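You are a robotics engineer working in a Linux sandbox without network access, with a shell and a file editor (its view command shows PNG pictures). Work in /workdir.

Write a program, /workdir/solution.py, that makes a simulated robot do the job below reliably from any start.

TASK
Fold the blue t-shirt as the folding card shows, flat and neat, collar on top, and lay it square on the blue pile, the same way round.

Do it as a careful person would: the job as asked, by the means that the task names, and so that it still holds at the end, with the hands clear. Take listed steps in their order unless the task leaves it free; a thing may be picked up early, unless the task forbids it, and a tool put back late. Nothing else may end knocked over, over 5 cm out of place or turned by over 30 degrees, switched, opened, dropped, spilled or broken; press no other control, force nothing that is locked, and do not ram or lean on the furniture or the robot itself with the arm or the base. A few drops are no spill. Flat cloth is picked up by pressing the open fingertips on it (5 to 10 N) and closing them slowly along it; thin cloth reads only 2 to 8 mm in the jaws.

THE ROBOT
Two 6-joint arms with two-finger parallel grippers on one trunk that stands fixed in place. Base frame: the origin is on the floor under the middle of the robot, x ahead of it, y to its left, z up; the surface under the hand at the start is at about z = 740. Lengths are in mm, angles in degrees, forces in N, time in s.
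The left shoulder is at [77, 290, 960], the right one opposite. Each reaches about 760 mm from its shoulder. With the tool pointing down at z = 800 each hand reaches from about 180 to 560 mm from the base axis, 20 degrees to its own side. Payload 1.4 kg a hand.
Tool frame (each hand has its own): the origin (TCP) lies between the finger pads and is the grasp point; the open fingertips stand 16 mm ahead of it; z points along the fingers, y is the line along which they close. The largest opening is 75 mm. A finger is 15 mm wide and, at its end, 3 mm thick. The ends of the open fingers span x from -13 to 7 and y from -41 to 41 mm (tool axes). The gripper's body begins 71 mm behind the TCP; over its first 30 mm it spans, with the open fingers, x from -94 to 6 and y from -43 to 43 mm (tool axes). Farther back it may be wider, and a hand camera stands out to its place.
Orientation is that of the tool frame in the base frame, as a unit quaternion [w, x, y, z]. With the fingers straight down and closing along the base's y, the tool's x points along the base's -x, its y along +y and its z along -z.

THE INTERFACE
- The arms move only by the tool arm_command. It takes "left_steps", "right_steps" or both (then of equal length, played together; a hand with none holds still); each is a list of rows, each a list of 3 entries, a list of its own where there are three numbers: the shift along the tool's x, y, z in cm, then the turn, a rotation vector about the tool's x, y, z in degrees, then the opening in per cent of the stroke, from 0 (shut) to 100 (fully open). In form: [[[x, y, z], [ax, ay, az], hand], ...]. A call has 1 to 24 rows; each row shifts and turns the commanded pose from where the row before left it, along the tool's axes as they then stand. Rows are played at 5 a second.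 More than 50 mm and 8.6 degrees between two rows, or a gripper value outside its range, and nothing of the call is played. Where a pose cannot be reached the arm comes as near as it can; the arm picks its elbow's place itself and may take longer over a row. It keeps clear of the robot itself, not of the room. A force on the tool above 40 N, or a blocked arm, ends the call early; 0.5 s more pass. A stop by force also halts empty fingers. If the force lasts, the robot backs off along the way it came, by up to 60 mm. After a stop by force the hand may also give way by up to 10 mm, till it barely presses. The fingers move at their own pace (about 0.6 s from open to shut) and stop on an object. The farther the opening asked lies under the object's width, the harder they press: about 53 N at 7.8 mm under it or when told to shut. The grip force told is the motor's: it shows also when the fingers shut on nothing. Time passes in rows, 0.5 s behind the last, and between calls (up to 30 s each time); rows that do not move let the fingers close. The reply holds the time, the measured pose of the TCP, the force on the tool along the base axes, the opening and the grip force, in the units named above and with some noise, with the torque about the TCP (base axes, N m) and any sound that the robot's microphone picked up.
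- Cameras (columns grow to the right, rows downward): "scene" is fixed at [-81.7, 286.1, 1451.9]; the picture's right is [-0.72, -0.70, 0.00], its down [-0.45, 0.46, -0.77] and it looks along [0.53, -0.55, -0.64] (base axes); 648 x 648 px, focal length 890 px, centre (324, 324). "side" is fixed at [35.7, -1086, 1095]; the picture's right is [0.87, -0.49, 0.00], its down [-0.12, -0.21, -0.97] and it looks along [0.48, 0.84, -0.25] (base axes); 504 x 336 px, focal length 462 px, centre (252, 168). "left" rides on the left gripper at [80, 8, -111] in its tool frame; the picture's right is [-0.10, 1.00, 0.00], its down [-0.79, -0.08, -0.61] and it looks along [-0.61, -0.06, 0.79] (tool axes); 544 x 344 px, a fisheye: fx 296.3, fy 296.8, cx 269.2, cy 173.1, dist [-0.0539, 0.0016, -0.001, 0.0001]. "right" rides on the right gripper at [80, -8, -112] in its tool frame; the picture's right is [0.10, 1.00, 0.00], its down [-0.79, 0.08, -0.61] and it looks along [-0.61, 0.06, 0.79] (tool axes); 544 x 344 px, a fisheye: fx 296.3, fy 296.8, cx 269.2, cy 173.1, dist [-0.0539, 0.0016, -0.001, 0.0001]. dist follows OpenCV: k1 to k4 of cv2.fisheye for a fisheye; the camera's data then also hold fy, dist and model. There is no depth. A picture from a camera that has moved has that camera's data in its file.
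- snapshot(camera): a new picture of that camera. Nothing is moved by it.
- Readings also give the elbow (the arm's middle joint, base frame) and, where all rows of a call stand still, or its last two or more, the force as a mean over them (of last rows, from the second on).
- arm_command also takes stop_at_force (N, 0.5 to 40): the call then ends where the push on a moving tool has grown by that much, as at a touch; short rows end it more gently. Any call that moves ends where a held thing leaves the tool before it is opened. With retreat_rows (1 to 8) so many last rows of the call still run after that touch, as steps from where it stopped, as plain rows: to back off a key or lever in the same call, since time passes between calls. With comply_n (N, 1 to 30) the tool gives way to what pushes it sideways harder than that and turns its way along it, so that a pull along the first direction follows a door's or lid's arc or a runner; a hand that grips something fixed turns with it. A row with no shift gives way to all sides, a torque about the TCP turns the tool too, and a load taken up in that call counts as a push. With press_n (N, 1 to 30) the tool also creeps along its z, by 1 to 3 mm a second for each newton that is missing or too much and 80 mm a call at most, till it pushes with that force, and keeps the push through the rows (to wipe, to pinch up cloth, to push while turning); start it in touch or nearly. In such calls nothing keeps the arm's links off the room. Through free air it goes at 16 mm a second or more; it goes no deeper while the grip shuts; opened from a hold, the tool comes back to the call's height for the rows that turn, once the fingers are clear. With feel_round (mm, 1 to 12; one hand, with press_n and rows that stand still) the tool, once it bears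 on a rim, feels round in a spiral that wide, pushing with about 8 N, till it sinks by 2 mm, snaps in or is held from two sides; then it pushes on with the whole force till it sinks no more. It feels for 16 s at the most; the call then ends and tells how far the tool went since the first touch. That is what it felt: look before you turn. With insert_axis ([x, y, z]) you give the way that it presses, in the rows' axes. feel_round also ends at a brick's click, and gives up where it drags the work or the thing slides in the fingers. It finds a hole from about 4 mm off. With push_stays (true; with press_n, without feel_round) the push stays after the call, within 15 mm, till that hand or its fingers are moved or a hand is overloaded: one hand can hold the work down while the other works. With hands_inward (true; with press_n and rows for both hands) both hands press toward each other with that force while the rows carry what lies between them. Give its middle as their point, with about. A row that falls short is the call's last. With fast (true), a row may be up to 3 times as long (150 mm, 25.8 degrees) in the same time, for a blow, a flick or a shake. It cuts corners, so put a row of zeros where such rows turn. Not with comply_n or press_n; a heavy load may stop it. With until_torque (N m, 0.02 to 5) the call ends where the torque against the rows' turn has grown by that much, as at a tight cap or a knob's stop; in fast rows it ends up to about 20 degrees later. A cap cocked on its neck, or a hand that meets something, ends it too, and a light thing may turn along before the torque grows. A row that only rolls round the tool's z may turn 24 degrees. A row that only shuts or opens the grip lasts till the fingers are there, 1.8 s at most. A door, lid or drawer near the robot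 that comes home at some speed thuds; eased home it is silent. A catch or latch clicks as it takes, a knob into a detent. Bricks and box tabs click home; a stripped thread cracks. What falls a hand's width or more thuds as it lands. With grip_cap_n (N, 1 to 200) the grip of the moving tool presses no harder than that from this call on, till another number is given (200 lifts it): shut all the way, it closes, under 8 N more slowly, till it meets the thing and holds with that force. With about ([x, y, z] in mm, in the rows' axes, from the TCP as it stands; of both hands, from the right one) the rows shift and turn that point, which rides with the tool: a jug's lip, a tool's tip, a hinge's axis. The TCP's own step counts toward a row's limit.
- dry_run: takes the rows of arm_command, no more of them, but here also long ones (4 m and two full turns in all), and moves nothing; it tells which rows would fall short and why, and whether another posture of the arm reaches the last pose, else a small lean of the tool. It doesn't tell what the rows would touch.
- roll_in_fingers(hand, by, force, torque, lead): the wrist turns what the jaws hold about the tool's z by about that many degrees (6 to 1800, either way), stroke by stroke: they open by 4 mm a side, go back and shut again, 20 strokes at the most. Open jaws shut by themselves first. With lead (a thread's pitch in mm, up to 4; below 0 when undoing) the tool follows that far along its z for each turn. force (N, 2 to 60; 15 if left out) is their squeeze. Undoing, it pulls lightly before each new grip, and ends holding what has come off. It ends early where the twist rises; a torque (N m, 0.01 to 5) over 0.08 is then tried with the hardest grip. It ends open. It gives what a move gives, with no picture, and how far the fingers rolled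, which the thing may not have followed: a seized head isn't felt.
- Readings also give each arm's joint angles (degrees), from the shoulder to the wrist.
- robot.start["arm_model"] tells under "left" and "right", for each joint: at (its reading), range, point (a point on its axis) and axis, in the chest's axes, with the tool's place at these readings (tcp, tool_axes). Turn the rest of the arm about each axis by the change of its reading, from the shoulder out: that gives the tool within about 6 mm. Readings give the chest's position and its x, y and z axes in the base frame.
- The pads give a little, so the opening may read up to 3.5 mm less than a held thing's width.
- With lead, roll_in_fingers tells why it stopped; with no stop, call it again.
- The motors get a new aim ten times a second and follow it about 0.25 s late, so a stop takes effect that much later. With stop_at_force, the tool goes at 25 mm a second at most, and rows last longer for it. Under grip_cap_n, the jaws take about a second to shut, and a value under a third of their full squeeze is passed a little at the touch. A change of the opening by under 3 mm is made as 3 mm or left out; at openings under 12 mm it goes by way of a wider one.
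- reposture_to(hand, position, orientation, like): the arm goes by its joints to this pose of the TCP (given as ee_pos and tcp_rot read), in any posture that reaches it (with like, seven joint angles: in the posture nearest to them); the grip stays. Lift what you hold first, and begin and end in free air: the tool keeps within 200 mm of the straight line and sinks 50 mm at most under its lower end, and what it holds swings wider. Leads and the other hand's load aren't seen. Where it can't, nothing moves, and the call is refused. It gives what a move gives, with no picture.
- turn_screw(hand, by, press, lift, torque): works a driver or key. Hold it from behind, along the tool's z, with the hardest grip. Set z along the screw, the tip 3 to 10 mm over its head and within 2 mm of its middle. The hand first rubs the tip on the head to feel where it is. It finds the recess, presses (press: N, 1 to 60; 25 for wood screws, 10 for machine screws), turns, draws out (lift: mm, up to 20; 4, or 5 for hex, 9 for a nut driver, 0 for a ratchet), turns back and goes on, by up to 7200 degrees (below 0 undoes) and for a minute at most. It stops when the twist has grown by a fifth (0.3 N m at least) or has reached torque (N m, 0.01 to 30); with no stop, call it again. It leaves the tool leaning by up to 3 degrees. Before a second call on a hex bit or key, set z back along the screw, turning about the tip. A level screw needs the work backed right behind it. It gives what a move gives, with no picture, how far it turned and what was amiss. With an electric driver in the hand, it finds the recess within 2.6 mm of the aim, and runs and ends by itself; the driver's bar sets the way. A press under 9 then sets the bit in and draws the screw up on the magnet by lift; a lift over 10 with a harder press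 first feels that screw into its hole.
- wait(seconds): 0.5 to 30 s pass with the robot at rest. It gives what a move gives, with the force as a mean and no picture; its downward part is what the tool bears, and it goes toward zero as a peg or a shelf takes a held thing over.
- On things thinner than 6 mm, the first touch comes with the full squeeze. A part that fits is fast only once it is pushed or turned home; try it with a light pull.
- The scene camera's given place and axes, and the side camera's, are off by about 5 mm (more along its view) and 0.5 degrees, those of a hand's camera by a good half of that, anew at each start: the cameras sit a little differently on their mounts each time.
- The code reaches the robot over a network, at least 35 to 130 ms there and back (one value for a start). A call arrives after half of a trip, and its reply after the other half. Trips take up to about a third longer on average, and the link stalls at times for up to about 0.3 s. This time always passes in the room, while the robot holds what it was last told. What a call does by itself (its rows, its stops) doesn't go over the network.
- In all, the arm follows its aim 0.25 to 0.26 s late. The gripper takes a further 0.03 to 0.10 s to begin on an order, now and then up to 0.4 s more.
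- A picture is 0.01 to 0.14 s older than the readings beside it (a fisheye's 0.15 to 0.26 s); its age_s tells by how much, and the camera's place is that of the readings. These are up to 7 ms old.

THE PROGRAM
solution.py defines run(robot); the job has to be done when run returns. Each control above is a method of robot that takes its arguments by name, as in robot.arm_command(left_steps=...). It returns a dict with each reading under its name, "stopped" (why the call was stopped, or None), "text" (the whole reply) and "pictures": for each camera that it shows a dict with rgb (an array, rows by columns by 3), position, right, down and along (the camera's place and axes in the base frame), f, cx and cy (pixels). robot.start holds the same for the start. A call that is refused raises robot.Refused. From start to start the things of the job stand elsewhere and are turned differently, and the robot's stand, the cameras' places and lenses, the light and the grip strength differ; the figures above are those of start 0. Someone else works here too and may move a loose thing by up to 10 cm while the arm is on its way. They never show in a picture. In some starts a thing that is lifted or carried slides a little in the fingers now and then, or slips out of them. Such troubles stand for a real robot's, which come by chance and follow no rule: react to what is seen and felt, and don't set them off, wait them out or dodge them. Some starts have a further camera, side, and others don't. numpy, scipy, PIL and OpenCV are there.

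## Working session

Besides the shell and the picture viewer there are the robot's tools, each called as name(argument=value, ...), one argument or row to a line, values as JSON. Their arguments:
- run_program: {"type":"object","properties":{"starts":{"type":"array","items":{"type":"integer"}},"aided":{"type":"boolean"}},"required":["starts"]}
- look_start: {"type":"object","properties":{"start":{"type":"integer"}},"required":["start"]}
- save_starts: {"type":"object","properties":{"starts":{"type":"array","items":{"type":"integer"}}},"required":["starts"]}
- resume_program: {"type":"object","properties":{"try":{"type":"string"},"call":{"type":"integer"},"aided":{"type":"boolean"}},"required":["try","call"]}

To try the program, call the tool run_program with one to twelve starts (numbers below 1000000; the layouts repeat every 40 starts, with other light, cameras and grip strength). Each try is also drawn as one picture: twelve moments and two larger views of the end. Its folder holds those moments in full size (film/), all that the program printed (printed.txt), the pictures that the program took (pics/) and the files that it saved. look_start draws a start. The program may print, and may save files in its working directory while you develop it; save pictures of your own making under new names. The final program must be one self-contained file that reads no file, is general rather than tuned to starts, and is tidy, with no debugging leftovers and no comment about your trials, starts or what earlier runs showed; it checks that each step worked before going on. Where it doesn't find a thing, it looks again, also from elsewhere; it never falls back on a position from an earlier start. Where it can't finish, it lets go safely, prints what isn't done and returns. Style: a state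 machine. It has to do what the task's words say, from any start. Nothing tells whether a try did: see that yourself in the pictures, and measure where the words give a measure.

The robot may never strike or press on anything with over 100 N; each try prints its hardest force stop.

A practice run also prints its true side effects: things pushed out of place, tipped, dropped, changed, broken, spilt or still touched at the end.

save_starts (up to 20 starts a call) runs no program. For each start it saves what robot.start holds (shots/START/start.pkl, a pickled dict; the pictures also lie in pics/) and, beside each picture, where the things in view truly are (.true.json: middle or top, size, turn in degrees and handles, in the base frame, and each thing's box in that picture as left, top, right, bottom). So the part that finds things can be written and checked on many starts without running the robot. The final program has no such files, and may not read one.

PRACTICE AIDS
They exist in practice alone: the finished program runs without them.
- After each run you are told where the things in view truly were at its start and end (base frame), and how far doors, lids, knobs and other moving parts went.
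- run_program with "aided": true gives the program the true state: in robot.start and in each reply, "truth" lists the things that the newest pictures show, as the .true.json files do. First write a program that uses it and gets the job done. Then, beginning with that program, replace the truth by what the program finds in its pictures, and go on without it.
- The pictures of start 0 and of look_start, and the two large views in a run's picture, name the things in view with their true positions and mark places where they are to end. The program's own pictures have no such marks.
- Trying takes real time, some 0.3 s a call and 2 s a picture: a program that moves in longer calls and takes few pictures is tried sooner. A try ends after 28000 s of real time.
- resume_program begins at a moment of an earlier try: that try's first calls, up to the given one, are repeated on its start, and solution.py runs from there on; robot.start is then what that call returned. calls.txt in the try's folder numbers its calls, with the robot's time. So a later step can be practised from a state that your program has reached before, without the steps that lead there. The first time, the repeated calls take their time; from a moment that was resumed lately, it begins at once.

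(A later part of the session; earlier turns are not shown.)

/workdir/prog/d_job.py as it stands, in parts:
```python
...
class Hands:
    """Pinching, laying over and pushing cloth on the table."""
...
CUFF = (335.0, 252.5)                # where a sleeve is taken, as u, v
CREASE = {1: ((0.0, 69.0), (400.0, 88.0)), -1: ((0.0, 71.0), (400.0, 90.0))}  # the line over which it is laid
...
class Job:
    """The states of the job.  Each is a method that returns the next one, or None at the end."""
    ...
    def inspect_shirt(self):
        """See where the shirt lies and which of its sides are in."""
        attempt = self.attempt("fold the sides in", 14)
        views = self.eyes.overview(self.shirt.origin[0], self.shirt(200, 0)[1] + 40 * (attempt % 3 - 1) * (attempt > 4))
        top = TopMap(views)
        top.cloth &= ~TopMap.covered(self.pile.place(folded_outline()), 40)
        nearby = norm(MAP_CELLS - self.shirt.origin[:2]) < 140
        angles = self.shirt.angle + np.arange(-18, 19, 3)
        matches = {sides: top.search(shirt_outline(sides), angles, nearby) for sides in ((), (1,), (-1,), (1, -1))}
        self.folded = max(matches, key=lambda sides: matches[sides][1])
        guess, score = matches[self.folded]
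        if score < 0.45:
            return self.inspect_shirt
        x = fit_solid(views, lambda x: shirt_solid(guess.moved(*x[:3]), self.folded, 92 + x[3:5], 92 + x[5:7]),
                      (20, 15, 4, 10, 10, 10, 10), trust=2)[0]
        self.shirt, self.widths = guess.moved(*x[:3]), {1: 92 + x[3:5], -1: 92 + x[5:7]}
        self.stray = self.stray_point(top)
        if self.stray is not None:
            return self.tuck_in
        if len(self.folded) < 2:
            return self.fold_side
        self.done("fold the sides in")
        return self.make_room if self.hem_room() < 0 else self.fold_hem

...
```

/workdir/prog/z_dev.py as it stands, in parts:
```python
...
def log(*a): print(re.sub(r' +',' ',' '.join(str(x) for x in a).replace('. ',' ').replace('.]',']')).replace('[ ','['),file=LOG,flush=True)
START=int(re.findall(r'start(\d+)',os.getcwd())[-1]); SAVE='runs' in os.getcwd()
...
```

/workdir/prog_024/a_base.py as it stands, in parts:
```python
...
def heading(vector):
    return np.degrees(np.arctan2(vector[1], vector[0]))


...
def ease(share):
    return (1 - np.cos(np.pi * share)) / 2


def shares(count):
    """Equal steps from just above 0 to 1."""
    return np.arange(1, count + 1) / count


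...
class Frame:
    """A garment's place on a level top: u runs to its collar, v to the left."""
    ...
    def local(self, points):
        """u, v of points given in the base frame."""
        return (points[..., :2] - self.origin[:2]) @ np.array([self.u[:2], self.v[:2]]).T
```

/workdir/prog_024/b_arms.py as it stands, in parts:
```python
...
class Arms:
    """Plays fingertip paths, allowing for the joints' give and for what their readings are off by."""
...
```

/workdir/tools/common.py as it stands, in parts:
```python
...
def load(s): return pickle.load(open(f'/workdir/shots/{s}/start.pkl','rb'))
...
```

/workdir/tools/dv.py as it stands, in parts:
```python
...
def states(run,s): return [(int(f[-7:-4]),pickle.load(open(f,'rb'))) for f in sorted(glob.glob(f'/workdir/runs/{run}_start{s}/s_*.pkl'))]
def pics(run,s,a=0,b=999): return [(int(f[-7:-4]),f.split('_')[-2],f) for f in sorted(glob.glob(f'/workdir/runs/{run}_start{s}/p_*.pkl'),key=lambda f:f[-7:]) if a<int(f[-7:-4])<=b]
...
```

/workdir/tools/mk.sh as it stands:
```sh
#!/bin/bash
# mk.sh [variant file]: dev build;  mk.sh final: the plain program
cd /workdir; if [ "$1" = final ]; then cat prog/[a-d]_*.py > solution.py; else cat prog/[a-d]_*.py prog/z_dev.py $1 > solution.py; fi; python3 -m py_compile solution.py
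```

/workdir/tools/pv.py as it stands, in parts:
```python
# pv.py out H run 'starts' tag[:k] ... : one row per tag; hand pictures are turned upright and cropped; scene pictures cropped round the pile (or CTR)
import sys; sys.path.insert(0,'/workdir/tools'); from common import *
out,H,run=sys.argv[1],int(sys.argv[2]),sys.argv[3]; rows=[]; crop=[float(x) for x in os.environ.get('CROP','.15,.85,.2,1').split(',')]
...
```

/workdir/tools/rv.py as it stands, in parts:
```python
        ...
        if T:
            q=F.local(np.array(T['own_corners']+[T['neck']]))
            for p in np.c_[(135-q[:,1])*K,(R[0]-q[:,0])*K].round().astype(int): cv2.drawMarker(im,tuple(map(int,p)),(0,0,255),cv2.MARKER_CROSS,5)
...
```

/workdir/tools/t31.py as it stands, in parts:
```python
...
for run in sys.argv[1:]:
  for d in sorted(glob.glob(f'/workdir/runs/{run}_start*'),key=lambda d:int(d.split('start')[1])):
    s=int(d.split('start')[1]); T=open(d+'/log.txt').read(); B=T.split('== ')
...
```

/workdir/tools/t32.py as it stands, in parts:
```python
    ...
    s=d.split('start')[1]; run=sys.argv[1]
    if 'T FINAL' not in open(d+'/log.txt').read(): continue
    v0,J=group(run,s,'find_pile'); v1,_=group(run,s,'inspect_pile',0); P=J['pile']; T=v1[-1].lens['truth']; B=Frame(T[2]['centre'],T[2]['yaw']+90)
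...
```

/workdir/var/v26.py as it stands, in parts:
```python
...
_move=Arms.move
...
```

```bash
cd /workdir; cat > tools/t33.py <<'E'
# t33.py runs : hem/shoulder corners after each side, in the survey frame (truth)
import sys; sys.path.insert(0,'/workdir/tools'); from dv import *
np.set_printoptions(precision=0,suppress=True,linewidth=200)
for run in sys.argv[1:]:
  for d in sorted(glob.glob(f'/workdir/runs/{run}_start*'),key=lambda d:int(d.split('start')[1])):
    s=d.split('start')[1]; st=states(run,s); ks=[i for i,(n,x) in enumerate(st) if x['name']=='fold_side']
    if not ks or ks[-1]+2>=len(st): continue
    t0=st[ks[0]][1]['truth']['shirt']; o=np.array(t0['own_corners']); F=Frame(o[:2].mean(0),heading(np.array(t0['neck'])-o[:2].mean(0))); out=''
    for k in (ks[0]+2,ks[-1]+2):
        t=st[k][1]['truth']['shirt']; C=F.local(np.array(t['corners'])); near=np.sort(C[C[:,0]<200][:,1]); far=np.sort(C[C[:,0]>200][:,1]); own=np.c_[F.local(np.array(t['own_corners'])),np.array(t['own_corners'])[:,2]-739]
        out+=' | hem %s sh %s neck %s own %s'%(near,far,F.local(np.array(t['neck'])),own[:2].ravel() if k>ks[0]+2 else own[0])
    print(run,s,F.origin[:2],round(F.angle),re.sub(r' +',' ',out.replace('.','')).replace('[ ','['),'W %.0f %.0f'%(np.ptp(near),np.ptp(far)))
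E
python3 tools/t33.py 024 025; python3 tools/pv.py v/a2.png 250 025 "38 4 28 3" inspect_shirt_left:0 inspect_shirt_left:1
```

```text
024 0 [238. -47.] 11  | hem [-66 165] sh [-99 246] neck [434 -8] own [11 -22 7] | hem [-67 69] sh [-95 75] neck [434 -4] own [13 -23 7 17 52 7] W 136 171
024 3 [194.  36.] 1  | hem [-75 164] sh [-91 242] neck [436 -10] own [15 11 18] | hem [-74 80] sh [-90 84] neck [439 -8] own [20 11 18 22 73 10] W 154 174
024 4 [215.  32.] 14  | hem [-77 160] sh [-58 262] neck [444 24] own [24 -61 7] | hem [-72 123] sh [-57 115] neck [444 25] own [26 -53 7 26 102 9] W 195 172
024 7 [216.  62.] -3  | hem [-75 165] sh [-96 245] neck [434 -8] own [8 -38 8] | hem [-75 81] sh [-103 74] neck [435 -16] own [11 -36 8 22 59 6] W 155 177
024 17 [206.  40.] 0  | hem [-60 166] sh [-88 244] neck [434 -9] own [16 -50 9] | hem [-60 83] sh [-94 66] neck [432 -15] own [16 -49 9 12 66 7] W 143 160
024 23 [204.  67.] -6  | hem [-81 163] sh [-92 248] neck [437 -2] own [13 -61 7] | hem [-81 138] sh [-86 86] neck [438 4] own [14 -59 7 60 138 6] W 218 172
024 24 [202.   0.] 4  | hem [-84 165] sh [-94 240] neck [433 -13] own [5 -62 8] | hem [-83 82] sh [-93 71] neck [433 -11] own [6 -61 8 15 74 12] W 165 164
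024 25 [213.  56.] -1  | hem [-73 164] sh [-93 246] neck [434 -7] own [50 -111 10] | hem [-71 80] sh [-79 82] neck [434 10] own [52 -109 9 17 73 13] W 151 161
024 28 [195.   4.] 3  | hem [-66 166] sh [-97 244] neck [434 -7] own [12 -45 7] | hem [-67 83] sh [-94 77] neck [433 -5] own [12 -44 7 13 65 7] W 150 171
024 29 [230.  36.] 4  | hem [-75 162] sh [-78 251] neck [442 4] own [19 -53 7] | hem [-72 144] sh [-77 93] neck [439 5] own [20 -50 7 71 144 4] W 216 171
024 34 [204.  68.] 0  | hem [-73 165] sh [-89 246] neck [434 -7] own [9 3 19] | hem [-69 129] sh [-87 53] neck [437 -1] own [16 5 19 76 129 3] W 199 140
024 38 [185.  76.] 4  | hem [-84 165] sh [-78 252] neck [436 4] own [12 -52 8] | hem [-75 122] sh [-81 83] neck [434 1] own [14 -45 8 19 103 7] W 197 164
025 0 [238. -47.] 11  | hem [-60 165] sh [-94 238] neck [434 -15] own [10 -34 7] | hem [-58 79] sh [-106 53] neck [442 -26] own [20 -32 7 32 68 8] W 137 160
025 3 [194.  36.] 1  | hem [-69 165] sh [-88 244] neck [433 -6] own [9 -42 8] | hem [-69 80] sh [-89 75] neck [435 -7] own [11 -41 8 16 74 13] W 149 164
025 4 [215.  32.] 14  | hem [-76 161] sh [-73 248] neck [441 -1] own [22 -58 7] | hem [-73 92] sh [-65 88] neck [442 7] own [20 -55 7 17 84 9] W 165 153
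025 7 [216.  62.] -3  | hem [-58 165] sh [-89 242] neck [434 -11] own [15 -42 7] | hem [-57 92] sh [-104 56] neck [435 -25] own [19 -40 7 17 83 9] W 149 160
025 17 [206.  40.] 0  | hem [-63 166] sh [-84 245] neck [436 -2] own [15 -38 7] | hem [-64 80] sh [-82 81] neck [436 -1] own [16 -38 7 16 74 13] W 144 163
025 23 [204.  67.] -6  | hem [-80 164] sh [-75 251] neck [444 5] own [15 -38 8] | hem [-81 102] sh [-67 94] neck [443 12] own [17 -35 9 62 132 14] W 183 161
025 24 [202.   0.] 4  | hem [-85 165] sh [-93 240] neck [433 -15] own [0 -32 9] | hem [-82 78] sh [-88 72] neck [434 -10] own [3 -29 9 18 70 11] W 160 160
025 25 [213.  56.] -1  | hem [-64 163] sh [-90 243] neck [434 -8] own [50 -87 20] | hem [-65 77] sh [-82 77] neck [435 0] own [54 -89 19 11 57 7] W 142 159
025 28 [195.   4.] 3  | hem [-96 165] sh [-95 245] neck [435 -6] own [6 -73 8] | hem [-92 85] sh [-95 76] neck [440 -6] own [11 -69 8 59 110 13] W 177 171
025 29 [230.  36.] 4  | hem [-70 161] sh [-91 245] neck [440 -4] own [16 -35 8] | hem [-69 123] sh [-84 83] neck [439 2] own [16 -32 8 58 123 14] W 192 167
025 34 [204.  68.] 0  | hem [-72 165] sh [-84 249] neck [437 3] own [15 -58 7] | hem [-72 81] sh [-86 83] neck [436 1] own [16 -57 7 15 65 7] W 153 169
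025 38 [185.  76.] 4  | hem [-74 163] sh [-97 246] neck [437 -5] own [15 -52 7] | hem [-70 139] sh [-91 83] neck [434 1] own [15 -45 7 31 123 18] W 209 174
```

View /workdir/v/a2.png

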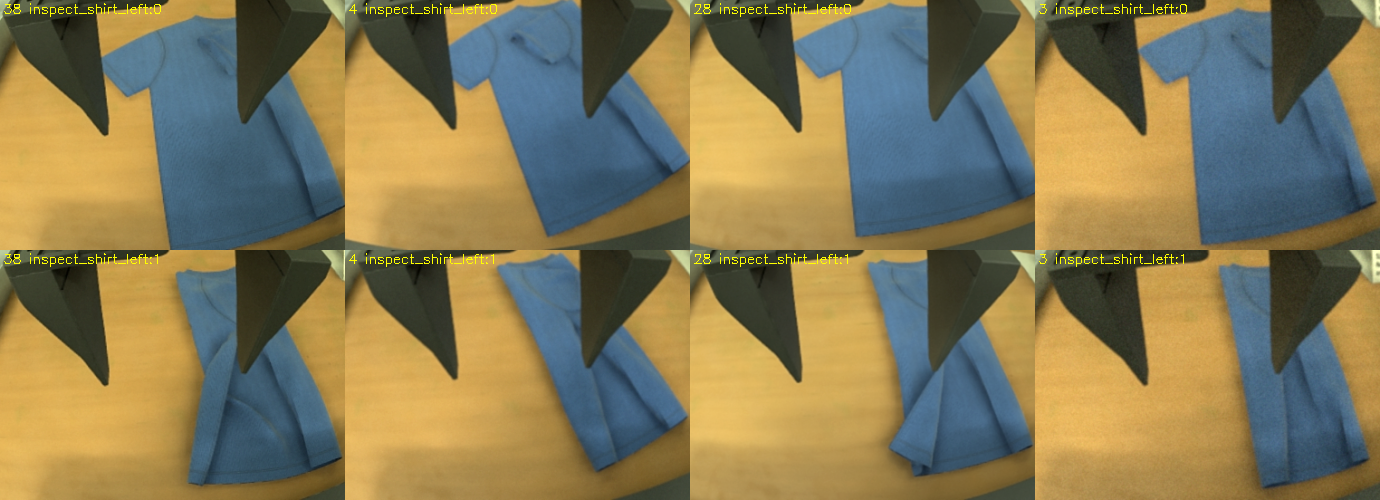

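```bash
cd /workdir; cat > var/v28.py <<'E'
STOP='fold_hem make_room tuck_in'
SETS={1:'slope',2:'rise',3:'bow+',4:'low',5:'bow-',6:'flat'}
def variant():
    global CREASE,CUFF
    k=SETS[START//40]; log('VARIANT',k); rise,flat,bow=.75,.4,0
    if k=='slope': CREASE={1:((0,45),(400,92)),-1:((0,50),(400,94))}
    if k=='rise': rise=1.1
    if k=='bow+': bow=40
    if k=='bow-': bow=-45
    if k=='low': CUFF=(305.,237.)
    if k=='flat': rise=.45
    _lay=Hands.lay_over; _move=Arms.move
    def lay(s,goals,r,f,count,rel,*a):
        def move(a_,paths,*w):
            Arms.move=_move
            return _move(a_,{h:[x._replace(tip=x.tip+bow*np.sin(np.pi*ease(sh))*JOB.shirt.u) for x,sh in zip(p,shares(len(p)))] for h,p in paths.items()},*w)
        Arms.move=move; return _lay(s,goals,rise,flat,count,rel,*a)
    Hands.lay_over=lay
_init=Job.__init__
def init(s,r):
    global JOB
    _init(s,r); JOB=s
Job.__init__=init
E
tools/mk.sh var/v28.py
```

```text
(no output)
```

run_program(
  starts=[63,69,78,65,103,109,118,105,143,149,158,145],
  aided=true,
)

```text
start 63: the program ran to its end; ended at 66 s after 37 calls; force stops 0; side effects: none; picture: runs/028_start63/film.png
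truly, at the start (base frame, mm): blue t-shirt middle [435.0, 44.0, 742.0], its own corners (two of the hem, then the upper outer ends) [[188.0, -99.0, 742.0], [221.0, 233.0, 742.0], [574.0, 284.0, 743.0], [524.0, -218.0, 743.0]], the middle of its top edge [637.0, 24.0, 742.0], 100% lying open; folded blue t-shirt middle [300.0, -420.0, 792.0], turned -84.0 degrees; folded blue t-shirt middle [313.0, -416.0, 771.0], turned -83.0 degrees; folded blue t-shirt middle [306.0, -413.0, 750.0], turned -85.0 degrees
truly, at the end (base frame, mm): blue t-shirt middle [456.0, 54.0, 748.0], its own corners (two of the hem, then the upper outer ends) [[269.0, -45.0, 744.0], [290.0, 203.0, 742.0], [588.0, -17.0, 755.0], [580.0, 104.0, 757.0]], the middle of its top edge [646.0, 41.0, 742.0], 50% lying open; folded blue t-shirt middle [300.0, -420.0, 792.0], turned -84.0 degrees; folded blue t-shirt middle [313.0, -416.0, 771.0], turned -83.0 degrees; folded blue t-shirt middle [306.0, -413.0, 750.0], turned -85.0 degrees; folding card middle [634.0, -498.0, 873.0], turned -73.0 degrees

start 69: the program ran to its end; ended at 67 s after 38 calls; force stops 0; side effects: none; picture: runs/028_start69/film.png
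truly, at the start (base frame, mm): blue t-shirt middle [461.0, 54.0, 742.0], its own corners (two of the hem, then the upper outer ends) [[244.0, -130.0, 742.0], [217.0, 202.0, 742.0], [555.0, 315.0, 743.0], [596.0, -188.0, 743.0]], the middle of its top edge [663.0, 70.0, 742.0], 100% lying open; folded blue t-shirt middle [315.0, -375.0, 792.0], turned -92.0 degrees; folded blue t-shirt middle [325.0, -378.0, 771.0], turned -91.0 degrees; folded blue t-shirt middle [319.0, -374.0, 750.0], turned -94.0 degrees
truly, at the end (base frame, mm): blue t-shirt middle [481.0, 60.0, 748.0], its own corners (two of the hem, then the upper outer ends) [[295.0, -37.0, 754.0], [301.0, 180.0, 742.0], [627.0, 4.0, 757.0], [604.0, 140.0, 753.0]], the middle of its top edge [671.0, 74.0, 742.0], 48% lying open; folded blue t-shirt middle [315.0, -375.0, 792.0], turned -92.0 degrees; folded blue t-shirt middle [325.0, -378.0, 771.0], turned -91.0 degrees; folded blue t-shirt middle [319.0, -374.0, 750.0], turned -94.0 degrees; folding card middle [660.0, -468.0, 873.0], turned -79.0 degrees

start 78: the program ran to its end; ended at 64 s after 38 calls; force stops 0; side effects: none; picture: runs/028_start78/film.png
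truly, at the start (base frame, mm): blue t-shirt middle [416.0, 92.0, 742.0], its own corners (two of the hem, then the upper outer ends) [[196.0, -90.0, 742.0], [174.0, 243.0, 742.0], [514.0, 352.0, 743.0], [548.0, -152.0, 743.0]], the middle of its top edge [618.0, 106.0, 742.0], 100% lying open; folded blue t-shirt middle [302.0, -366.0, 792.0], turned -83.0 degrees; folded blue t-shirt middle [314.0, -361.0, 771.0], turned -82.0 degrees; folded blue t-shirt middle [307.0, -358.0, 750.0], turned -85.0 degrees
truly, at the end (base frame, mm): blue t-shirt middle [441.0, 107.0, 748.0], its own corners (two of the hem, then the upper outer ends) [[274.0, -19.0, 747.0], [249.0, 241.0, 748.0], [570.0, 53.0, 756.0], [563.0, 188.0, 749.0]], the middle of its top edge [629.0, 116.0, 742.0], 50% lying open; folded blue t-shirt middle [302.0, -366.0, 792.0], turned -83.0 degrees; folded blue t-shirt middle [314.0, -361.0, 771.0], turned -82.0 degrees; folded blue t-shirt middle [307.0, -358.0, 750.0], turned -85.0 degrees; folding card middle [675.0, -441.0, 873.0], turned -92.0 degrees

start 65: the program ran to its end; ended at 65 s after 38 calls; force stops 0; side effects: none; picture: runs/028_start65/film.png
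truly, at the start (base frame, mm): blue t-shirt middle [444.0, 54.0, 742.0], its own corners (two of the hem, then the upper outer ends) [[211.0, -110.0, 742.0], [214.0, 223.0, 742.0], [559.0, 304.0, 741.0], [556.0, -200.0, 743.0]], the middle of its top edge [647.0, 52.0, 742.0], 100% lying open; folded blue t-shirt middle [330.0, -391.0, 792.0], turned -86.0 degrees; folded blue t-shirt middle [343.0, -388.0, 771.0], turned -85.0 degrees; folded blue t-shirt middle [337.0, -386.0, 750.0], turned -87.0 degrees
truly, at the end (base frame, mm): blue t-shirt middle [458.0, 49.0, 748.0], its own corners (two of the hem, then the upper outer ends) [[242.0, 85.0, 757.0], [238.0, 108.0, 746.0], [587.0, -28.0, 755.0], [596.0, 108.0, 752.0]], the middle of its top edge [650.0, 34.0, 742.0], 44% lying open; folded blue t-shirt middle [330.0, -391.0, 792.0], turned -86.0 degrees; folded blue t-shirt middle [343.0, -388.0, 771.0], turned -85.0 degrees; folded blue t-shirt middle [337.0, -386.0, 750.0], turned -87.0 degrees

start 103: the program ran to its end; ended at 42 s after 24 calls; force stops 0; side effects: none; picture: runs/028_start103/film.png
truly, at the start (base frame, mm): blue t-shirt middle [435.0, 44.0, 742.0], its own corners (two of the hem, then the upper outer ends) [[188.0, -99.0, 742.0], [221.0, 233.0, 742.0], [574.0, 284.0, 743.0], [524.0, -218.0, 743.0]], the middle of its top edge [637.0, 24.0, 742.0], 100% lying open; folded blue t-shirt middle [300.0, -420.0, 792.0], turned -84.0 degrees; folded blue t-shirt middle [313.0, -416.0, 771.0], turned -83.0 degrees; folded blue t-shirt middle [306.0, -413.0, 750.0], turned -85.0 degrees
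truly, at the end (base frame, mm): blue t-shirt middle [459.0, 81.0, 746.0], its own corners (two of the hem, then the upper outer ends) [[253.0, -62.0, 754.0], [226.0, 215.0, 742.0], [577.0, 291.0, 741.0], [579.0, 99.0, 767.0]], the middle of its top edge [650.0, 38.0, 742.0], 76% lying open; folded blue t-shirt middle [300.0, -420.0, 792.0], turned -84.0 degrees; folded blue t-shirt middle [313.0, -416.0, 771.0], turned -83.0 degrees; folded blue t-shirt middle [306.0, -413.0, 750.0], turned -85.0 degrees; folding card middle [634.0, -499.0, 873.0], turned -73.0 degrees

start 109: the program ran to its end; ended at 44 s after 25 calls; force stops 0; side effects: none; picture: runs/028_start109/film.png
truly, at the start (base frame, mm): blue t-shirt middle [461.0, 55.0, 742.0], its own corners (two of the hem, then the upper outer ends) [[244.0, -130.0, 742.0], [217.0, 202.0, 742.0], [555.0, 315.0, 743.0], [596.0, -188.0, 743.0]], the middle of its top edge [663.0, 71.0, 742.0], 100% lying open; folded blue t-shirt middle [315.0, -375.0, 792.0], turned -92.0 degrees; folded blue t-shirt middle [325.0, -378.0, 771.0], turned -91.0 degrees; folded blue t-shirt middle [319.0, -374.0, 750.0], turned -94.0 degrees
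truly, at the end (base frame, mm): blue t-shirt middle [473.0, 88.0, 745.0], its own corners (two of the hem, then the upper outer ends) [[321.0, -115.0, 743.0], [226.0, 197.0, 742.0], [563.0, 311.0, 741.0], [590.0, 138.0, 751.0]], the middle of its top edge [671.0, 70.0, 742.0], 79% lying open; folded blue t-shirt middle [315.0, -375.0, 792.0], turned -92.0 degrees; folded blue t-shirt middle [325.0, -378.0, 771.0], turned -91.0 degrees; folded blue t-shirt middle [319.0, -374.0, 750.0], turned -94.0 degrees; folding card middle [660.0, -469.0, 873.0], turned -79.0 degrees

start 118: the program ran to its end; ended at 64 s after 37 calls; force stops 0; side effects: none; picture: runs/028_start118/film.png
truly, at the start (base frame, mm): blue t-shirt middle [416.0, 92.0, 742.0], its own corners (two of the hem, then the upper outer ends) [[196.0, -90.0, 742.0], [174.0, 243.0, 742.0], [514.0, 352.0, 743.0], [548.0, -152.0, 743.0]], the middle of its top edge [618.0, 106.0, 742.0], 100% lying open; folded blue t-shirt middle [302.0, -366.0, 792.0], turned -83.0 degrees; folded blue t-shirt middle [314.0, -361.0, 771.0], turned -82.0 degrees; folded blue t-shirt middle [307.0, -358.0, 750.0], turned -85.0 degrees
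truly, at the end (base frame, mm): blue t-shirt middle [433.0, 100.0, 747.0], its own corners (two of the hem, then the upper outer ends) [[216.0, 20.0, 758.0], [236.0, 238.0, 742.0], [547.0, 41.0, 753.0], [541.0, 174.0, 749.0]], the middle of its top edge [626.0, 113.0, 742.0], 54% lying open; folded blue t-shirt middle [302.0, -366.0, 792.0], turned -83.0 degrees; folded blue t-shirt middle [314.0, -361.0, 771.0], turned -82.0 degrees; folded blue t-shirt middle [307.0, -358.0, 750.0], turned -85.0 degrees; folding card middle [675.0, -441.0, 873.0], turned -92.0 degrees

start 105: the program ran to its end; ended at 42 s after 25 calls; force stops 0; side effects: none; picture: runs/028_start105/film.png
truly, at the start (base frame, mm): blue t-shirt middle [444.0, 54.0, 742.0], its own corners (two of the hem, then the upper outer ends) [[211.0, -110.0, 742.0], [215.0, 223.0, 742.0], [559.0, 304.0, 741.0], [556.0, -200.0, 743.0]], the middle of its top edge [647.0, 52.0, 742.0], 100% lying open; folded blue t-shirt middle [330.0, -392.0, 792.0], turned -86.0 degrees; folded blue t-shirt middle [343.0, -389.0, 771.0], turned -85.0 degrees; folded blue t-shirt middle [337.0, -386.0, 750.0], turned -87.0 degrees
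truly, at the end (base frame, mm): blue t-shirt middle [452.0, 83.0, 746.0], its own corners (two of the hem, then the upper outer ends) [[247.0, -52.0, 751.0], [216.0, 207.0, 742.0], [565.0, 298.0, 741.0], [559.0, 123.0, 760.0]], the middle of its top edge [644.0, 47.0, 742.0], 76% lying open; folded blue t-shirt middle [330.0, -392.0, 792.0], turned -86.0 degrees; folded blue t-shirt middle [343.0, -389.0, 771.0], turned -85.0 degrees; folded blue t-shirt middle [337.0, -386.0, 750.0], turned -87.0 degrees

start 143: the program ran to its end; ended at 42 s after 24 calls; force stops 0; side effects: none; picture: runs/028_start143/film.png
truly, at the start (base frame, mm): blue t-shirt middle [435.0, 44.0, 742.0], its own corners (two of the hem, then the upper outer ends) [[188.0, -99.0, 742.0], [221.0, 233.0, 742.0], [574.0, 284.0, 743.0], [524.0, -218.0, 743.0]], the middle of its top edge [637.0, 24.0, 742.0], 100% lying open; folded blue t-shirt middle [300.0, -420.0, 792.0], turned -84.0 degrees; folded blue t-shirt middle [313.0, -416.0, 771.0], turned -83.0 degrees; folded blue t-shirt middle [306.0, -413.0, 750.0], turned -85.0 degrees
truly, at the end (base frame, mm): blue t-shirt middle [453.0, 72.0, 746.0], its own corners (two of the hem, then the upper outer ends) [[276.0, -114.0, 748.0], [222.0, 213.0, 742.0], [577.0, 279.0, 742.0], [580.0, 93.0, 765.0]], the middle of its top edge [639.0, 24.0, 742.0], 78% lying open; folded blue t-shirt middle [300.0, -420.0, 792.0], turned -84.0 degrees; folded blue t-shirt middle [313.0, -416.0, 771.0], turned -83.0 degrees; folded blue t-shirt middle [306.0, -413.0, 750.0], turned -85.0 degrees; folding card middle [635.0, -501.0, 873.0], turned -73.0 degrees

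start 149: the program ran to its end; ended at 40 s after 24 calls; force stops 0; side effects: none; picture: runs/028_start149/film.png
truly, at the start (base frame, mm): blue t-shirt middle [461.0, 54.0, 742.0], its own corners (two of the hem, then the upper outer ends) [[244.0, -130.0, 742.0], [217.0, 202.0, 742.0], [555.0, 315.0, 743.0], [596.0, -188.0, 743.0]], the middle of its top edge [663.0, 70.0, 742.0], 100% lying open; folded blue t-shirt middle [315.0, -375.0, 792.0], turned -92.0 degrees; folded blue t-shirt middle [325.0, -378.0, 771.0], turned -91.0 degrees; folded blue t-shirt middle [319.0, -374.0, 750.0], turned -94.0 degrees
truly, at the end (base frame, mm): blue t-shirt middle [476.0, 84.0, 746.0], its own corners (two of the hem, then the upper outer ends) [[336.0, -127.0, 743.0], [223.0, 184.0, 742.0], [560.0, 309.0, 742.0], [590.0, 142.0, 753.0]], the middle of its top edge [669.0, 68.0, 742.0], 78% lying open; folded blue t-shirt middle [315.0, -375.0, 792.0], turned -92.0 degrees; folded blue t-shirt middle [325.0, -378.0, 771.0], turned -91.0 degrees; folded blue t-shirt middle [319.0, -374.0, 750.0], turned -94.0 degrees; folding card middle [660.0, -470.0, 873.0], turned -79.0 degrees

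start 158: the program ran to its end; ended at 41 s after 24 calls; force stops 0; side effects: none; picture: runs/028_start158/film.png
truly, at the start (base frame, mm): blue t-shirt middle [416.0, 92.0, 742.0], its own corners (two of the hem, then the upper outer ends) [[196.0, -90.0, 742.0], [174.0, 243.0, 742.0], [514.0, 352.0, 743.0], [548.0, -152.0, 743.0]], the middle of its top edge [618.0, 106.0, 742.0], 100% lying open; folded blue t-shirt middle [302.0, -366.0, 792.0], turned -83.0 degrees; folded blue t-shirt middle [314.0, -361.0, 771.0], turned -82.0 degrees; folded blue t-shirt middle [307.0, -358.0, 750.0], turned -85.0 degrees
truly, at the end (base frame, mm): blue t-shirt middle [430.0, 128.0, 746.0], its own corners (two of the hem, then the upper outer ends) [[292.0, -91.0, 752.0], [175.0, 219.0, 742.0], [509.0, 357.0, 742.0], [535.0, 174.0, 751.0]], the middle of its top edge [622.0, 120.0, 742.0], 78% lying open; folded blue t-shirt middle [302.0, -366.0, 792.0], turned -83.0 degrees; folded blue t-shirt middle [314.0, -361.0, 771.0], turned -82.0 degrees; folded blue t-shirt middle [307.0, -358.0, 750.0], turned -85.0 degrees; folding card middle [675.0, -441.0, 873.0], turned -92.0 degrees

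start 145: the program ran to its end; ended at 43 s after 25 calls; force stops 0; side effects: none; picture: runs/028_start145/film.png
truly, at the start (base frame, mm): blue t-shirt middle [444.0, 54.0, 742.0], its own corners (two of the hem, then the upper outer ends) [[211.0, -110.0, 742.0], [215.0, 223.0, 742.0], [559.0, 304.0, 741.0], [556.0, -200.0, 743.0]], the middle of its top edge [647.0, 52.0, 742.0], 100% lying open; folded blue t-shirt middle [330.0, -392.0, 792.0], turned -86.0 degrees; folded blue t-shirt middle [343.0, -389.0, 771.0], turned -85.0 degrees; folded blue t-shirt middle [337.0, -386.0, 750.0], turned -87.0 degrees
truly, at the end (base frame, mm): blue t-shirt middle [457.0, 80.0, 746.0], its own corners (two of the hem, then the upper outer ends) [[273.0, -80.0, 759.0], [217.0, 201.0, 742.0], [566.0, 296.0, 741.0], [574.0, 127.0, 758.0]], the middle of its top edge [646.0, 41.0, 742.0], 77% lying open; folded blue t-shirt middle [330.0, -392.0, 792.0], turned -86.0 degrees; folded blue t-shirt middle [343.0, -389.0, 771.0], turned -85.0 degrees; folded blue t-shirt middle [337.0, -386.0, 750.0], turned -87.0 degrees
```

```bash
cd /workdir; python3 tools/t33.py 028 | sed -E 's/\| hem[^|]*own/own1/'
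```

```text
(no output)
```

```bash
cd /workdir; cat > tools/t33.py <<'E'
# t33.py runs : hem/shoulder corners after the sides, in the first true frame
import sys; sys.path.insert(0,'/workdir/tools'); from dv import *
np.set_printoptions(precision=0,suppress=True,linewidth=200)
for run in sys.argv[1:]:
  for d in sorted(glob.glob(f'/workdir/runs/{run}_start*'),key=lambda d:int(d.split('start')[1])):
    s=d.split('start')[1]; st=states(run,s); ks=[i for i,(n,x) in enumerate(st) if x['name']=='fold_side']
    if not ks: continue
    t0=st[ks[0]][1]['truth']['shirt']; o=np.array(t0['own_corners']); F=Frame(o[:2].mean(0),heading(np.array(t0['neck'])-o[:2].mean(0)))
    t=st[ks[-1]+2][1]['truth']['shirt'] if ks[-1]+2<len(st) else pickle.load(open(pics(run,s)[-1][2],'rb'))['truth']['shirt']
    C=F.local(np.array(t['corners'])); near=np.sort(C[C[:,0]<200][:,1]); far=np.sort(C[C[:,0]>200][:,1]); own=np.c_[F.local(np.array(t['own_corners'])),np.array(t['own_corners'])[:,2]-739]
    out='hem %s sh %s neck %s own %s %s cuffs %s top %d'%(near,far,F.local(np.array(t['neck'])),own[0],own[1],own[2:,:2].ravel(),t['top_z']-739)
    print(run,s,'L%d'%(int(s)%40),open(d+'/log.txt').readline().strip()[8:],len(ks),re.sub(r' +',' ',out.replace('.','')).replace('[ ','['),'W %.0f %.0f'%(np.ptp(near),np.ptp(far)))
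E
python3 tools/t33.py 028; sed -i "s/if k=='low': CUFF=(305.,237.)/if k=='low': CREASE={1:((0,92),(400,86)),-1:((0,92),(400,88))}/; s/4:'low'/4:'low'/; s/rise=.45/rise=.5/; s/bow=-45/bow=-35/" var/v28.py; tools/mk.sh var/v28.py
```

```text
028 63 L23 slope 2 hem [-105 144] sh [-72 109] neck [442 18] own [75 -105 5] [72 144 3] cuffs [390 -46 370 74] top 33 W 249 181
028 65 L25 slope 2 hem [-58 70] sh [-105 73] neck [438 -18] own [29 29 18] [25 52 7] cuffs [375 -81 383 55] top 36 W 128 178
028 69 L29 slope 2 hem [-52 138] sh [-87 94] neck [442 3] own [59 -78 15] [82 138 3] cuffs [393 -63 381 74] top 32 W 190 181
028 78 L38 slope 2 hem [-44 160] sh [-73 101] neck [446 9] own [82 -101 8] [75 160 9] cuffs [383 -50 385 86] top 33 W 204 174
028 103 L23 rise 1 hem [-141 149] sh [-38 267] neck [446 15] own [61 -124 15] [7 149 3] cuffs [349 260 369 69] top 33 W 290 305
028 105 L25 rise 1 hem [-134 151] sh [-59 253] neck [431 -5] own [35 -108 12] [1 151 3] cuffs [349 245 345 70] top 34 W 285 312
028 109 L29 rise 1 hem [-158 161] sh [-56 254] neck [442 -2] own [78 -158 4] [9 161 3] cuffs [354 247 367 73] top 34 W 319 310
028 118 L38 rise 2 hem [-107 158] sh [-82 88] neck [442 6] own [27 -58 19] [62 158 3] cuffs [359 -60 362 73] top 32 W 265 170
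028 143 L23 bow+ 1 hem [-173 147] sh [-55 256] neck [437 0] own [89 -173 9] [3 147 3] cuffs [350 248 371 63] top 38 W 320 310
028 145 L25 bow+ 1 hem [-155 145] sh [-65 251] neck [433 -11] own [61 -136 20] [3 145 3] cuffs [350 243 360 74] top 40 W 299 316
028 149 L29 bow+ 1 hem [-171 148] sh [-57 253] neck [440 -2] own [92 -171 4] [4 148 3] cuffs [350 246 367 77] top 40 W 319 310
028 158 L38 bow+ 1 hem [-174 143] sh [-40 265] neck [439 14] own [95 -174 13] [-0 143 3] cuffs [342 258 356 73] top 36 W 317 304
```

run_program(
  starts=[183,189,198,185,223,229,238,225,263,269,278,265],
  aided=true,
)

```text
start 183: the program ran to its end; ended at 64 s after 37 calls; force stops 0; side effects: none; picture: runs/029_start183/film.png
truly, at the start (base frame, mm): blue t-shirt middle [435.0, 44.0, 742.0], its own corners (two of the hem, then the upper outer ends) [[188.0, -99.0, 742.0], [221.0, 233.0, 742.0], [574.0, 284.0, 743.0], [524.0, -218.0, 743.0]], the middle of its top edge [637.0, 25.0, 742.0], 100% lying open; folded blue t-shirt middle [301.0, -420.0, 792.0], turned -84.0 degrees; folded blue t-shirt middle [313.0, -416.0, 771.0], turned -83.0 degrees; folded blue t-shirt middle [307.0, -413.0, 750.0], turned -85.0 degrees
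truly, at the end (base frame, mm): blue t-shirt middle [434.0, 46.0, 747.0], its own corners (two of the hem, then the upper outer ends) [[200.0, -25.0, 747.0], [218.0, 151.0, 747.0], [539.0, -28.0, 758.0], [535.0, 90.0, 758.0]], the middle of its top edge [635.0, 31.0, 742.0], 53% lying open; folded blue t-shirt middle [301.0, -420.0, 792.0], turned -84.0 degrees; folded blue t-shirt middle [313.0, -416.0, 771.0], turned -83.0 degrees; folded blue t-shirt middle [307.0, -413.0, 750.0], turned -85.0 degrees; folding card middle [635.0, -500.0, 873.0], turned -73.0 degrees

start 189: the program ran to its end; ended at 64 s after 38 calls; force stops 0; side effects: none; picture: runs/029_start189/film.png
truly, at the start (base frame, mm): blue t-shirt middle [461.0, 54.0, 742.0], its own corners (two of the hem, then the upper outer ends) [[244.0, -130.0, 742.0], [217.0, 202.0, 742.0], [555.0, 315.0, 743.0], [596.0, -188.0, 743.0]], the middle of its top edge [663.0, 70.0, 742.0], 100% lying open; folded blue t-shirt middle [315.0, -375.0, 792.0], turned -92.0 degrees; folded blue t-shirt middle [325.0, -378.0, 771.0], turned -91.0 degrees; folded blue t-shirt middle [319.0, -374.0, 750.0], turned -94.0 degrees
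truly, at the end (base frame, mm): blue t-shirt middle [462.0, 60.0, 747.0], its own corners (two of the hem, then the upper outer ends) [[250.0, -44.0, 750.0], [230.0, 112.0, 747.0], [574.0, 0.0, 761.0], [560.0, 143.0, 756.0]], the middle of its top edge [663.0, 75.0, 742.0], 50% lying open; folded blue t-shirt middle [315.0, -375.0, 792.0], turned -92.0 degrees; folded blue t-shirt middle [325.0, -378.0, 771.0], turned -91.0 degrees; folded blue t-shirt middle [319.0, -374.0, 750.0], turned -94.0 degrees; folding card middle [659.0, -469.0, 873.0], turned -79.0 degrees

start 198: the program ran to its end; ended at 65 s after 37 calls; force stops 0; side effects: none; picture: runs/029_start198/film.png
truly, at the start (base frame, mm): blue t-shirt middle [416.0, 92.0, 742.0], its own corners (two of the hem, then the upper outer ends) [[196.0, -90.0, 742.0], [174.0, 243.0, 742.0], [514.0, 352.0, 743.0], [548.0, -152.0, 743.0]], the middle of its top edge [618.0, 106.0, 742.0], 100% lying open; folded blue t-shirt middle [302.0, -366.0, 792.0], turned -83.0 degrees; folded blue t-shirt middle [314.0, -361.0, 771.0], turned -82.0 degrees; folded blue t-shirt middle [307.0, -358.0, 750.0], turned -85.0 degrees
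truly, at the end (base frame, mm): blue t-shirt middle [417.0, 95.0, 747.0], its own corners (two of the hem, then the upper outer ends) [[195.0, 21.0, 747.0], [184.0, 176.0, 746.0], [521.0, 29.0, 756.0], [522.0, 173.0, 752.0]], the middle of its top edge [618.0, 101.0, 742.0], 52% lying open; folded blue t-shirt middle [302.0, -366.0, 792.0], turned -83.0 degrees; folded blue t-shirt middle [314.0, -361.0, 771.0], turned -82.0 degrees; folded blue t-shirt middle [307.0, -358.0, 750.0], turned -85.0 degrees; folding card middle [675.0, -441.0, 873.0], turned -92.0 degrees

start 185: the program ran to its end; ended at 65 s after 38 calls; force stops 0; side effects: none; picture: runs/029_start185/film.png
truly, at the start (base frame, mm): blue t-shirt middle [444.0, 54.0, 742.0], its own corners (two of the hem, then the upper outer ends) [[211.0, -110.0, 742.0], [215.0, 223.0, 742.0], [559.0, 304.0, 741.0], [556.0, -200.0, 743.0]], the middle of its top edge [647.0, 52.0, 742.0], 100% lying open; folded blue t-shirt middle [330.0, -392.0, 792.0], turned -86.0 degrees; folded blue t-shirt middle [343.0, -389.0, 771.0], turned -85.0 degrees; folded blue t-shirt middle [337.0, -386.0, 750.0], turned -87.0 degrees
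truly, at the end (base frame, mm): blue t-shirt middle [443.0, 54.0, 748.0], its own corners (two of the hem, then the upper outer ends) [[220.0, -13.0, 746.0], [220.0, 141.0, 748.0], [547.0, -23.0, 759.0], [554.0, 81.0, 758.0]], the middle of its top edge [644.0, 49.0, 742.0], 50% lying open; folded blue t-shirt middle [330.0, -392.0, 792.0], turned -86.0 degrees; folded blue t-shirt middle [343.0, -389.0, 771.0], turned -85.0 degrees; folded blue t-shirt middle [337.0, -386.0, 750.0], turned -87.0 degrees

start 223: the program ran to its end; ended at 60 s after 37 calls; force stops 0; side effects: none; picture: runs/029_start223/film.png
truly, at the start (base frame, mm): blue t-shirt middle [435.0, 44.0, 742.0], its own corners (two of the hem, then the upper outer ends) [[188.0, -99.0, 742.0], [221.0, 233.0, 742.0], [574.0, 284.0, 743.0], [524.0, -218.0, 743.0]], the middle of its top edge [637.0, 24.0, 742.0], 100% lying open; folded blue t-shirt middle [300.0, -420.0, 792.0], turned -84.0 degrees; folded blue t-shirt middle [313.0, -416.0, 771.0], turned -83.0 degrees; folded blue t-shirt middle [306.0, -413.0, 750.0], turned -85.0 degrees
truly, at the end (base frame, mm): blue t-shirt middle [443.0, 48.0, 748.0], its own corners (two of the hem, then the upper outer ends) [[220.0, 3.0, 752.0], [227.0, 130.0, 746.0], [557.0, -36.0, 758.0], [567.0, 103.0, 757.0]], the middle of its top edge [640.0, 24.0, 742.0], 47% lying open; folded blue t-shirt middle [300.0, -420.0, 792.0], turned -84.0 degrees; folded blue t-shirt middle [313.0, -416.0, 771.0], turned -83.0 degrees; folded blue t-shirt middle [306.0, -413.0, 750.0], turned -85.0 degrees; folding card middle [640.0, -500.0, 873.0], turned -74.0 degrees

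start 229: the program ran to its end; ended at 67 s after 38 calls; force stops 0; side effects: none; picture: runs/029_start229/film.png
truly, at the start (base frame, mm): blue t-shirt middle [461.0, 54.0, 742.0], its own corners (two of the hem, then the upper outer ends) [[244.0, -130.0, 742.0], [217.0, 202.0, 742.0], [555.0, 315.0, 743.0], [596.0, -188.0, 743.0]], the middle of its top edge [663.0, 70.0, 742.0], 100% lying open; folded blue t-shirt middle [315.0, -375.0, 792.0], turned -92.0 degrees; folded blue t-shirt middle [325.0, -378.0, 771.0], turned -91.0 degrees; folded blue t-shirt middle [319.0, -374.0, 750.0], turned -94.0 degrees
truly, at the end (base frame, mm): blue t-shirt middle [475.0, 59.0, 748.0], its own corners (two of the hem, then the upper outer ends) [[262.0, -25.0, 758.0], [255.0, 102.0, 752.0], [604.0, -4.0, 763.0], [583.0, 130.0, 759.0]], the middle of its top edge [671.0, 77.0, 742.0], 45% lying open; folded blue t-shirt middle [315.0, -375.0, 792.0], turned -92.0 degrees; folded blue t-shirt middle [325.0, -378.0, 771.0], turned -91.0 degrees; folded blue t-shirt middle [319.0, -374.0, 750.0], turned -94.0 degrees; folding card middle [660.0, -469.0, 873.0], turned -79.0 degrees

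start 238: the program ran to its end; ended at 63 s after 38 calls; force stops 0; side effects: none; picture: runs/029_start238/film.png
truly, at the start (base frame, mm): blue t-shirt middle [416.0, 92.0, 742.0], its own corners (two of the hem, then the upper outer ends) [[196.0, -89.0, 742.0], [174.0, 243.0, 742.0], [513.0, 352.0, 743.0], [548.0, -152.0, 743.0]], the middle of its top edge [618.0, 106.0, 742.0], 100% lying open; folded blue t-shirt middle [302.0, -366.0, 792.0], turned -83.0 degrees; folded blue t-shirt middle [314.0, -361.0, 771.0], turned -82.0 degrees; folded blue t-shirt middle [308.0, -358.0, 750.0], turned -85.0 degrees
truly, at the end (base frame, mm): blue t-shirt middle [433.0, 101.0, 748.0], its own corners (two of the hem, then the upper outer ends) [[221.0, 12.0, 750.0], [205.0, 146.0, 748.0], [560.0, 46.0, 756.0], [539.0, 183.0, 757.0]], the middle of its top edge [631.0, 120.0, 742.0], 47% lying open; folded blue t-shirt middle [302.0, -366.0, 792.0], turned -83.0 degrees; folded blue t-shirt middle [314.0, -361.0, 771.0], turned -82.0 degrees; folded blue t-shirt middle [308.0, -358.0, 750.0], turned -85.0 degrees; folding card middle [675.0, -441.0, 873.0], turned -92.0 degrees

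start 225: the program ran to its end; ended at 63 s after 38 calls; force stops 0; side effects: none; picture: runs/029_start225/film.png
truly, at the start (base frame, mm): blue t-shirt middle [444.0, 54.0, 742.0], its own corners (two of the hem, then the upper outer ends) [[211.0, -110.0, 742.0], [215.0, 223.0, 742.0], [559.0, 304.0, 741.0], [556.0, -200.0, 743.0]], the middle of its top edge [647.0, 52.0, 742.0], 100% lying open; folded blue t-shirt middle [330.0, -392.0, 792.0], turned -86.0 degrees; folded blue t-shirt middle [343.0, -389.0, 771.0], turned -85.0 degrees; folded blue t-shirt middle [337.0, -386.0, 750.0], turned -87.0 degrees
truly, at the end (base frame, mm): blue t-shirt middle [453.0, 49.0, 749.0], its own corners (two of the hem, then the upper outer ends) [[235.0, 2.0, 756.0], [236.0, 115.0, 760.0], [567.0, -36.0, 764.0], [576.0, 102.0, 762.0]], the middle of its top edge [650.0, 44.0, 742.0], 44% lying open; folded blue t-shirt middle [330.0, -392.0, 792.0], turned -86.0 degrees; folded blue t-shirt middle [343.0, -389.0, 771.0], turned -85.0 degrees; folded blue t-shirt middle [337.0, -386.0, 750.0], turned -87.0 degrees

start 263: the program ran to its end; ended at 62 s after 37 calls; force stops 0; side effects: none; picture: runs/029_start263/film.png
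truly, at the start (base frame, mm): blue t-shirt middle [435.0, 44.0, 742.0], its own corners (two of the hem, then the upper outer ends) [[188.0, -99.0, 742.0], [221.0, 233.0, 742.0], [574.0, 284.0, 743.0], [524.0, -218.0, 743.0]], the middle of its top edge [637.0, 24.0, 742.0], 100% lying open; folded blue t-shirt middle [300.0, -420.0, 792.0], turned -84.0 degrees; folded blue t-shirt middle [313.0, -416.0, 771.0], turned -83.0 degrees; folded blue t-shirt middle [306.0, -413.0, 750.0], turned -85.0 degrees
truly, at the end (base frame, mm): blue t-shirt middle [442.0, 52.0, 749.0], its own corners (two of the hem, then the upper outer ends) [[221.0, 11.0, 751.0], [222.0, 131.0, 747.0], [559.0, -23.0, 754.0], [567.0, 66.0, 753.0]], the middle of its top edge [638.0, 27.0, 742.0], 47% lying open; folded blue t-shirt middle [300.0, -420.0, 792.0], turned -84.0 degrees; folded blue t-shirt middle [313.0, -416.0, 771.0], turned -83.0 degrees; folded blue t-shirt middle [306.0, -413.0, 750.0], turned -85.0 degrees; folding card middle [640.0, -502.0, 873.0], turned -74.0 degrees

start 269: the program ran to its end; ended at 62 s after 38 calls; force stops 0; side effects: none; picture: runs/029_start269/film.png
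truly, at the start (base frame, mm): blue t-shirt middle [461.0, 55.0, 742.0], its own corners (two of the hem, then the upper outer ends) [[244.0, -130.0, 742.0], [217.0, 202.0, 742.0], [555.0, 315.0, 743.0], [596.0, -188.0, 743.0]], the middle of its top edge [663.0, 71.0, 742.0], 100% lying open; folded blue t-shirt middle [315.0, -375.0, 792.0], turned -92.0 degrees; folded blue t-shirt middle [325.0, -378.0, 771.0], turned -91.0 degrees; folded blue t-shirt middle [319.0, -374.0, 750.0], turned -94.0 degrees
truly, at the end (base frame, mm): blue t-shirt middle [477.0, 68.0, 748.0], its own corners (two of the hem, then the upper outer ends) [[266.0, -33.0, 747.0], [248.0, 101.0, 746.0], [609.0, 22.0, 754.0], [593.0, 105.0, 752.0]], the middle of its top edge [671.0, 112.0, 742.0], 50% lying open; folded blue t-shirt middle [315.0, -375.0, 792.0], turned -92.0 degrees; folded blue t-shirt middle [325.0, -378.0, 771.0], turned -91.0 degrees; folded blue t-shirt middle [319.0, -374.0, 750.0], turned -94.0 degrees; folding card middle [659.0, -469.0, 873.0], turned -79.0 degrees

start 278: the program ran to its end; ended at 63 s after 38 calls; force stops 0; side effects: none; picture: runs/029_start278/film.png
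truly, at the start (base frame, mm): blue t-shirt middle [416.0, 92.0, 742.0], its own corners (two of the hem, then the upper outer ends) [[196.0, -90.0, 742.0], [174.0, 243.0, 742.0], [514.0, 352.0, 743.0], [548.0, -152.0, 743.0]], the middle of its top edge [618.0, 106.0, 742.0], 100% lying open; folded blue t-shirt middle [302.0, -366.0, 792.0], turned -83.0 degrees; folded blue t-shirt middle [314.0, -361.0, 771.0], turned -82.0 degrees; folded blue t-shirt middle [307.0, -358.0, 750.0], turned -85.0 degrees
truly, at the end (base frame, mm): blue t-shirt middle [429.0, 100.0, 748.0], its own corners (two of the hem, then the upper outer ends) [[217.0, 16.0, 747.0], [199.0, 153.0, 752.0], [553.0, 49.0, 754.0], [549.0, 173.0, 755.0]], the middle of its top edge [626.0, 123.0, 742.0], 49% lying open; folded blue t-shirt middle [302.0, -366.0, 792.0], turned -83.0 degrees; folded blue t-shirt middle [314.0, -361.0, 771.0], turned -82.0 degrees; folded blue t-shirt middle [307.0, -358.0, 750.0], turned -85.0 degrees; folding card middle [675.0, -441.0, 873.0], turned -92.0 degrees

start 265: the program ran to its end; ended at 63 s after 37 calls; force stops 0; side effects: none; picture: runs/029_start265/film.png
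truly, at the start (base frame, mm): blue t-shirt middle [444.0, 54.0, 742.0], its own corners (two of the hem, then the upper outer ends) [[211.0, -110.0, 742.0], [215.0, 223.0, 742.0], [559.0, 304.0, 741.0], [556.0, -200.0, 743.0]], the middle of its top edge [647.0, 52.0, 742.0], 100% lying open; folded blue t-shirt middle [330.0, -392.0, 792.0], turned -86.0 degrees; folded blue t-shirt middle [343.0, -389.0, 771.0], turned -85.0 degrees; folded blue t-shirt middle [337.0, -386.0, 750.0], turned -87.0 degrees
truly, at the end (base frame, mm): blue t-shirt middle [453.0, 56.0, 748.0], its own corners (two of the hem, then the upper outer ends) [[224.0, 50.0, 748.0], [228.0, 122.0, 746.0], [574.0, -15.0, 754.0], [574.0, 81.0, 756.0]], the middle of its top edge [651.0, 58.0, 742.0], 50% lying open; folded blue t-shirt middle [330.0, -392.0, 792.0], turned -86.0 degrees; folded blue t-shirt middle [343.0, -389.0, 771.0], turned -85.0 degrees; folded blue t-shirt middle [337.0, -386.0, 750.0], turned -87.0 degrees
```

```bash
cd /workdir; python3 tools/t33.py 029
```

```text
029 183 L23 low 2 hem [-101 98] sh [-75 85] neck [432 6] own [4 -92 8] [5 85 8] cuffs [342 -62 327 55] top 28 W 199 159
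029 185 L25 low 2 hem [-84 95] sh [-81 69] neck [431 -3] own [8 -69 7] [6 85 9] cuffs [335 -76 341 28] top 29 W 179 150
029 189 L29 low 2 hem [-89 96] sh [-67 87] neck [434 5] own [13 -81 11] [5 76 8] cuffs [340 -63 337 81] top 29 W 185 154
029 198 L38 low 2 hem [-84 119] sh [-85 72] neck [434 -5] own [6 -56 8] [6 99 7] cuffs [332 -70 343 73] top 24 W 203 157
029 223 L23 bow- 2 hem [-69 83] sh [-78 82] neck [438 0] own [22 -62 13] [16 65 7] cuffs [361 -68 357 72] top 29 W 153 161
029 225 L25 bow- 2 hem [-59 69] sh [-89 69] neck [437 -8] own [23 -54 17] [22 59 21] cuffs [355 -89 363 49] top 29 W 128 158
029 229 L29 bow- 2 hem [-69 74] sh [-65 86] neck [442 6] own [27 -63 19] [30 64 13] cuffs [369 -69 359 66] top 29 W 143 151
029 238 L38 bow- 2 hem [-76 77] sh [-65 95] neck [448 13] own [32 -67 11] [25 68 9] cuffs [372 -56 360 82] top 27 W 153 160
029 263 L23 flat 2 hem [-62 87] sh [-73 92] neck [435 3] own [22 -54 12] [11 65 8] cuffs [362 -54 361 35] top 29 W 149 165
029 265 L25 flat 2 hem [-76 83] sh [-76 87] neck [438 6] own [11 -6 9] [14 66 7] cuffs [362 -68 361 28] top 27 W 159 163
029 269 L29 flat 2 hem [-92 75] sh [-50 117] neck [445 40] own [30 -72 8] [23 63 7] cuffs [376 -44 367 40] top 30 W 168 168
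029 278 L38 flat 2 hem [-75 82] sh [-76 98] neck [443 16] own [28 -63 8] [19 75 13] cuffs [365 -52 370 72] top 28 W 157 174
```

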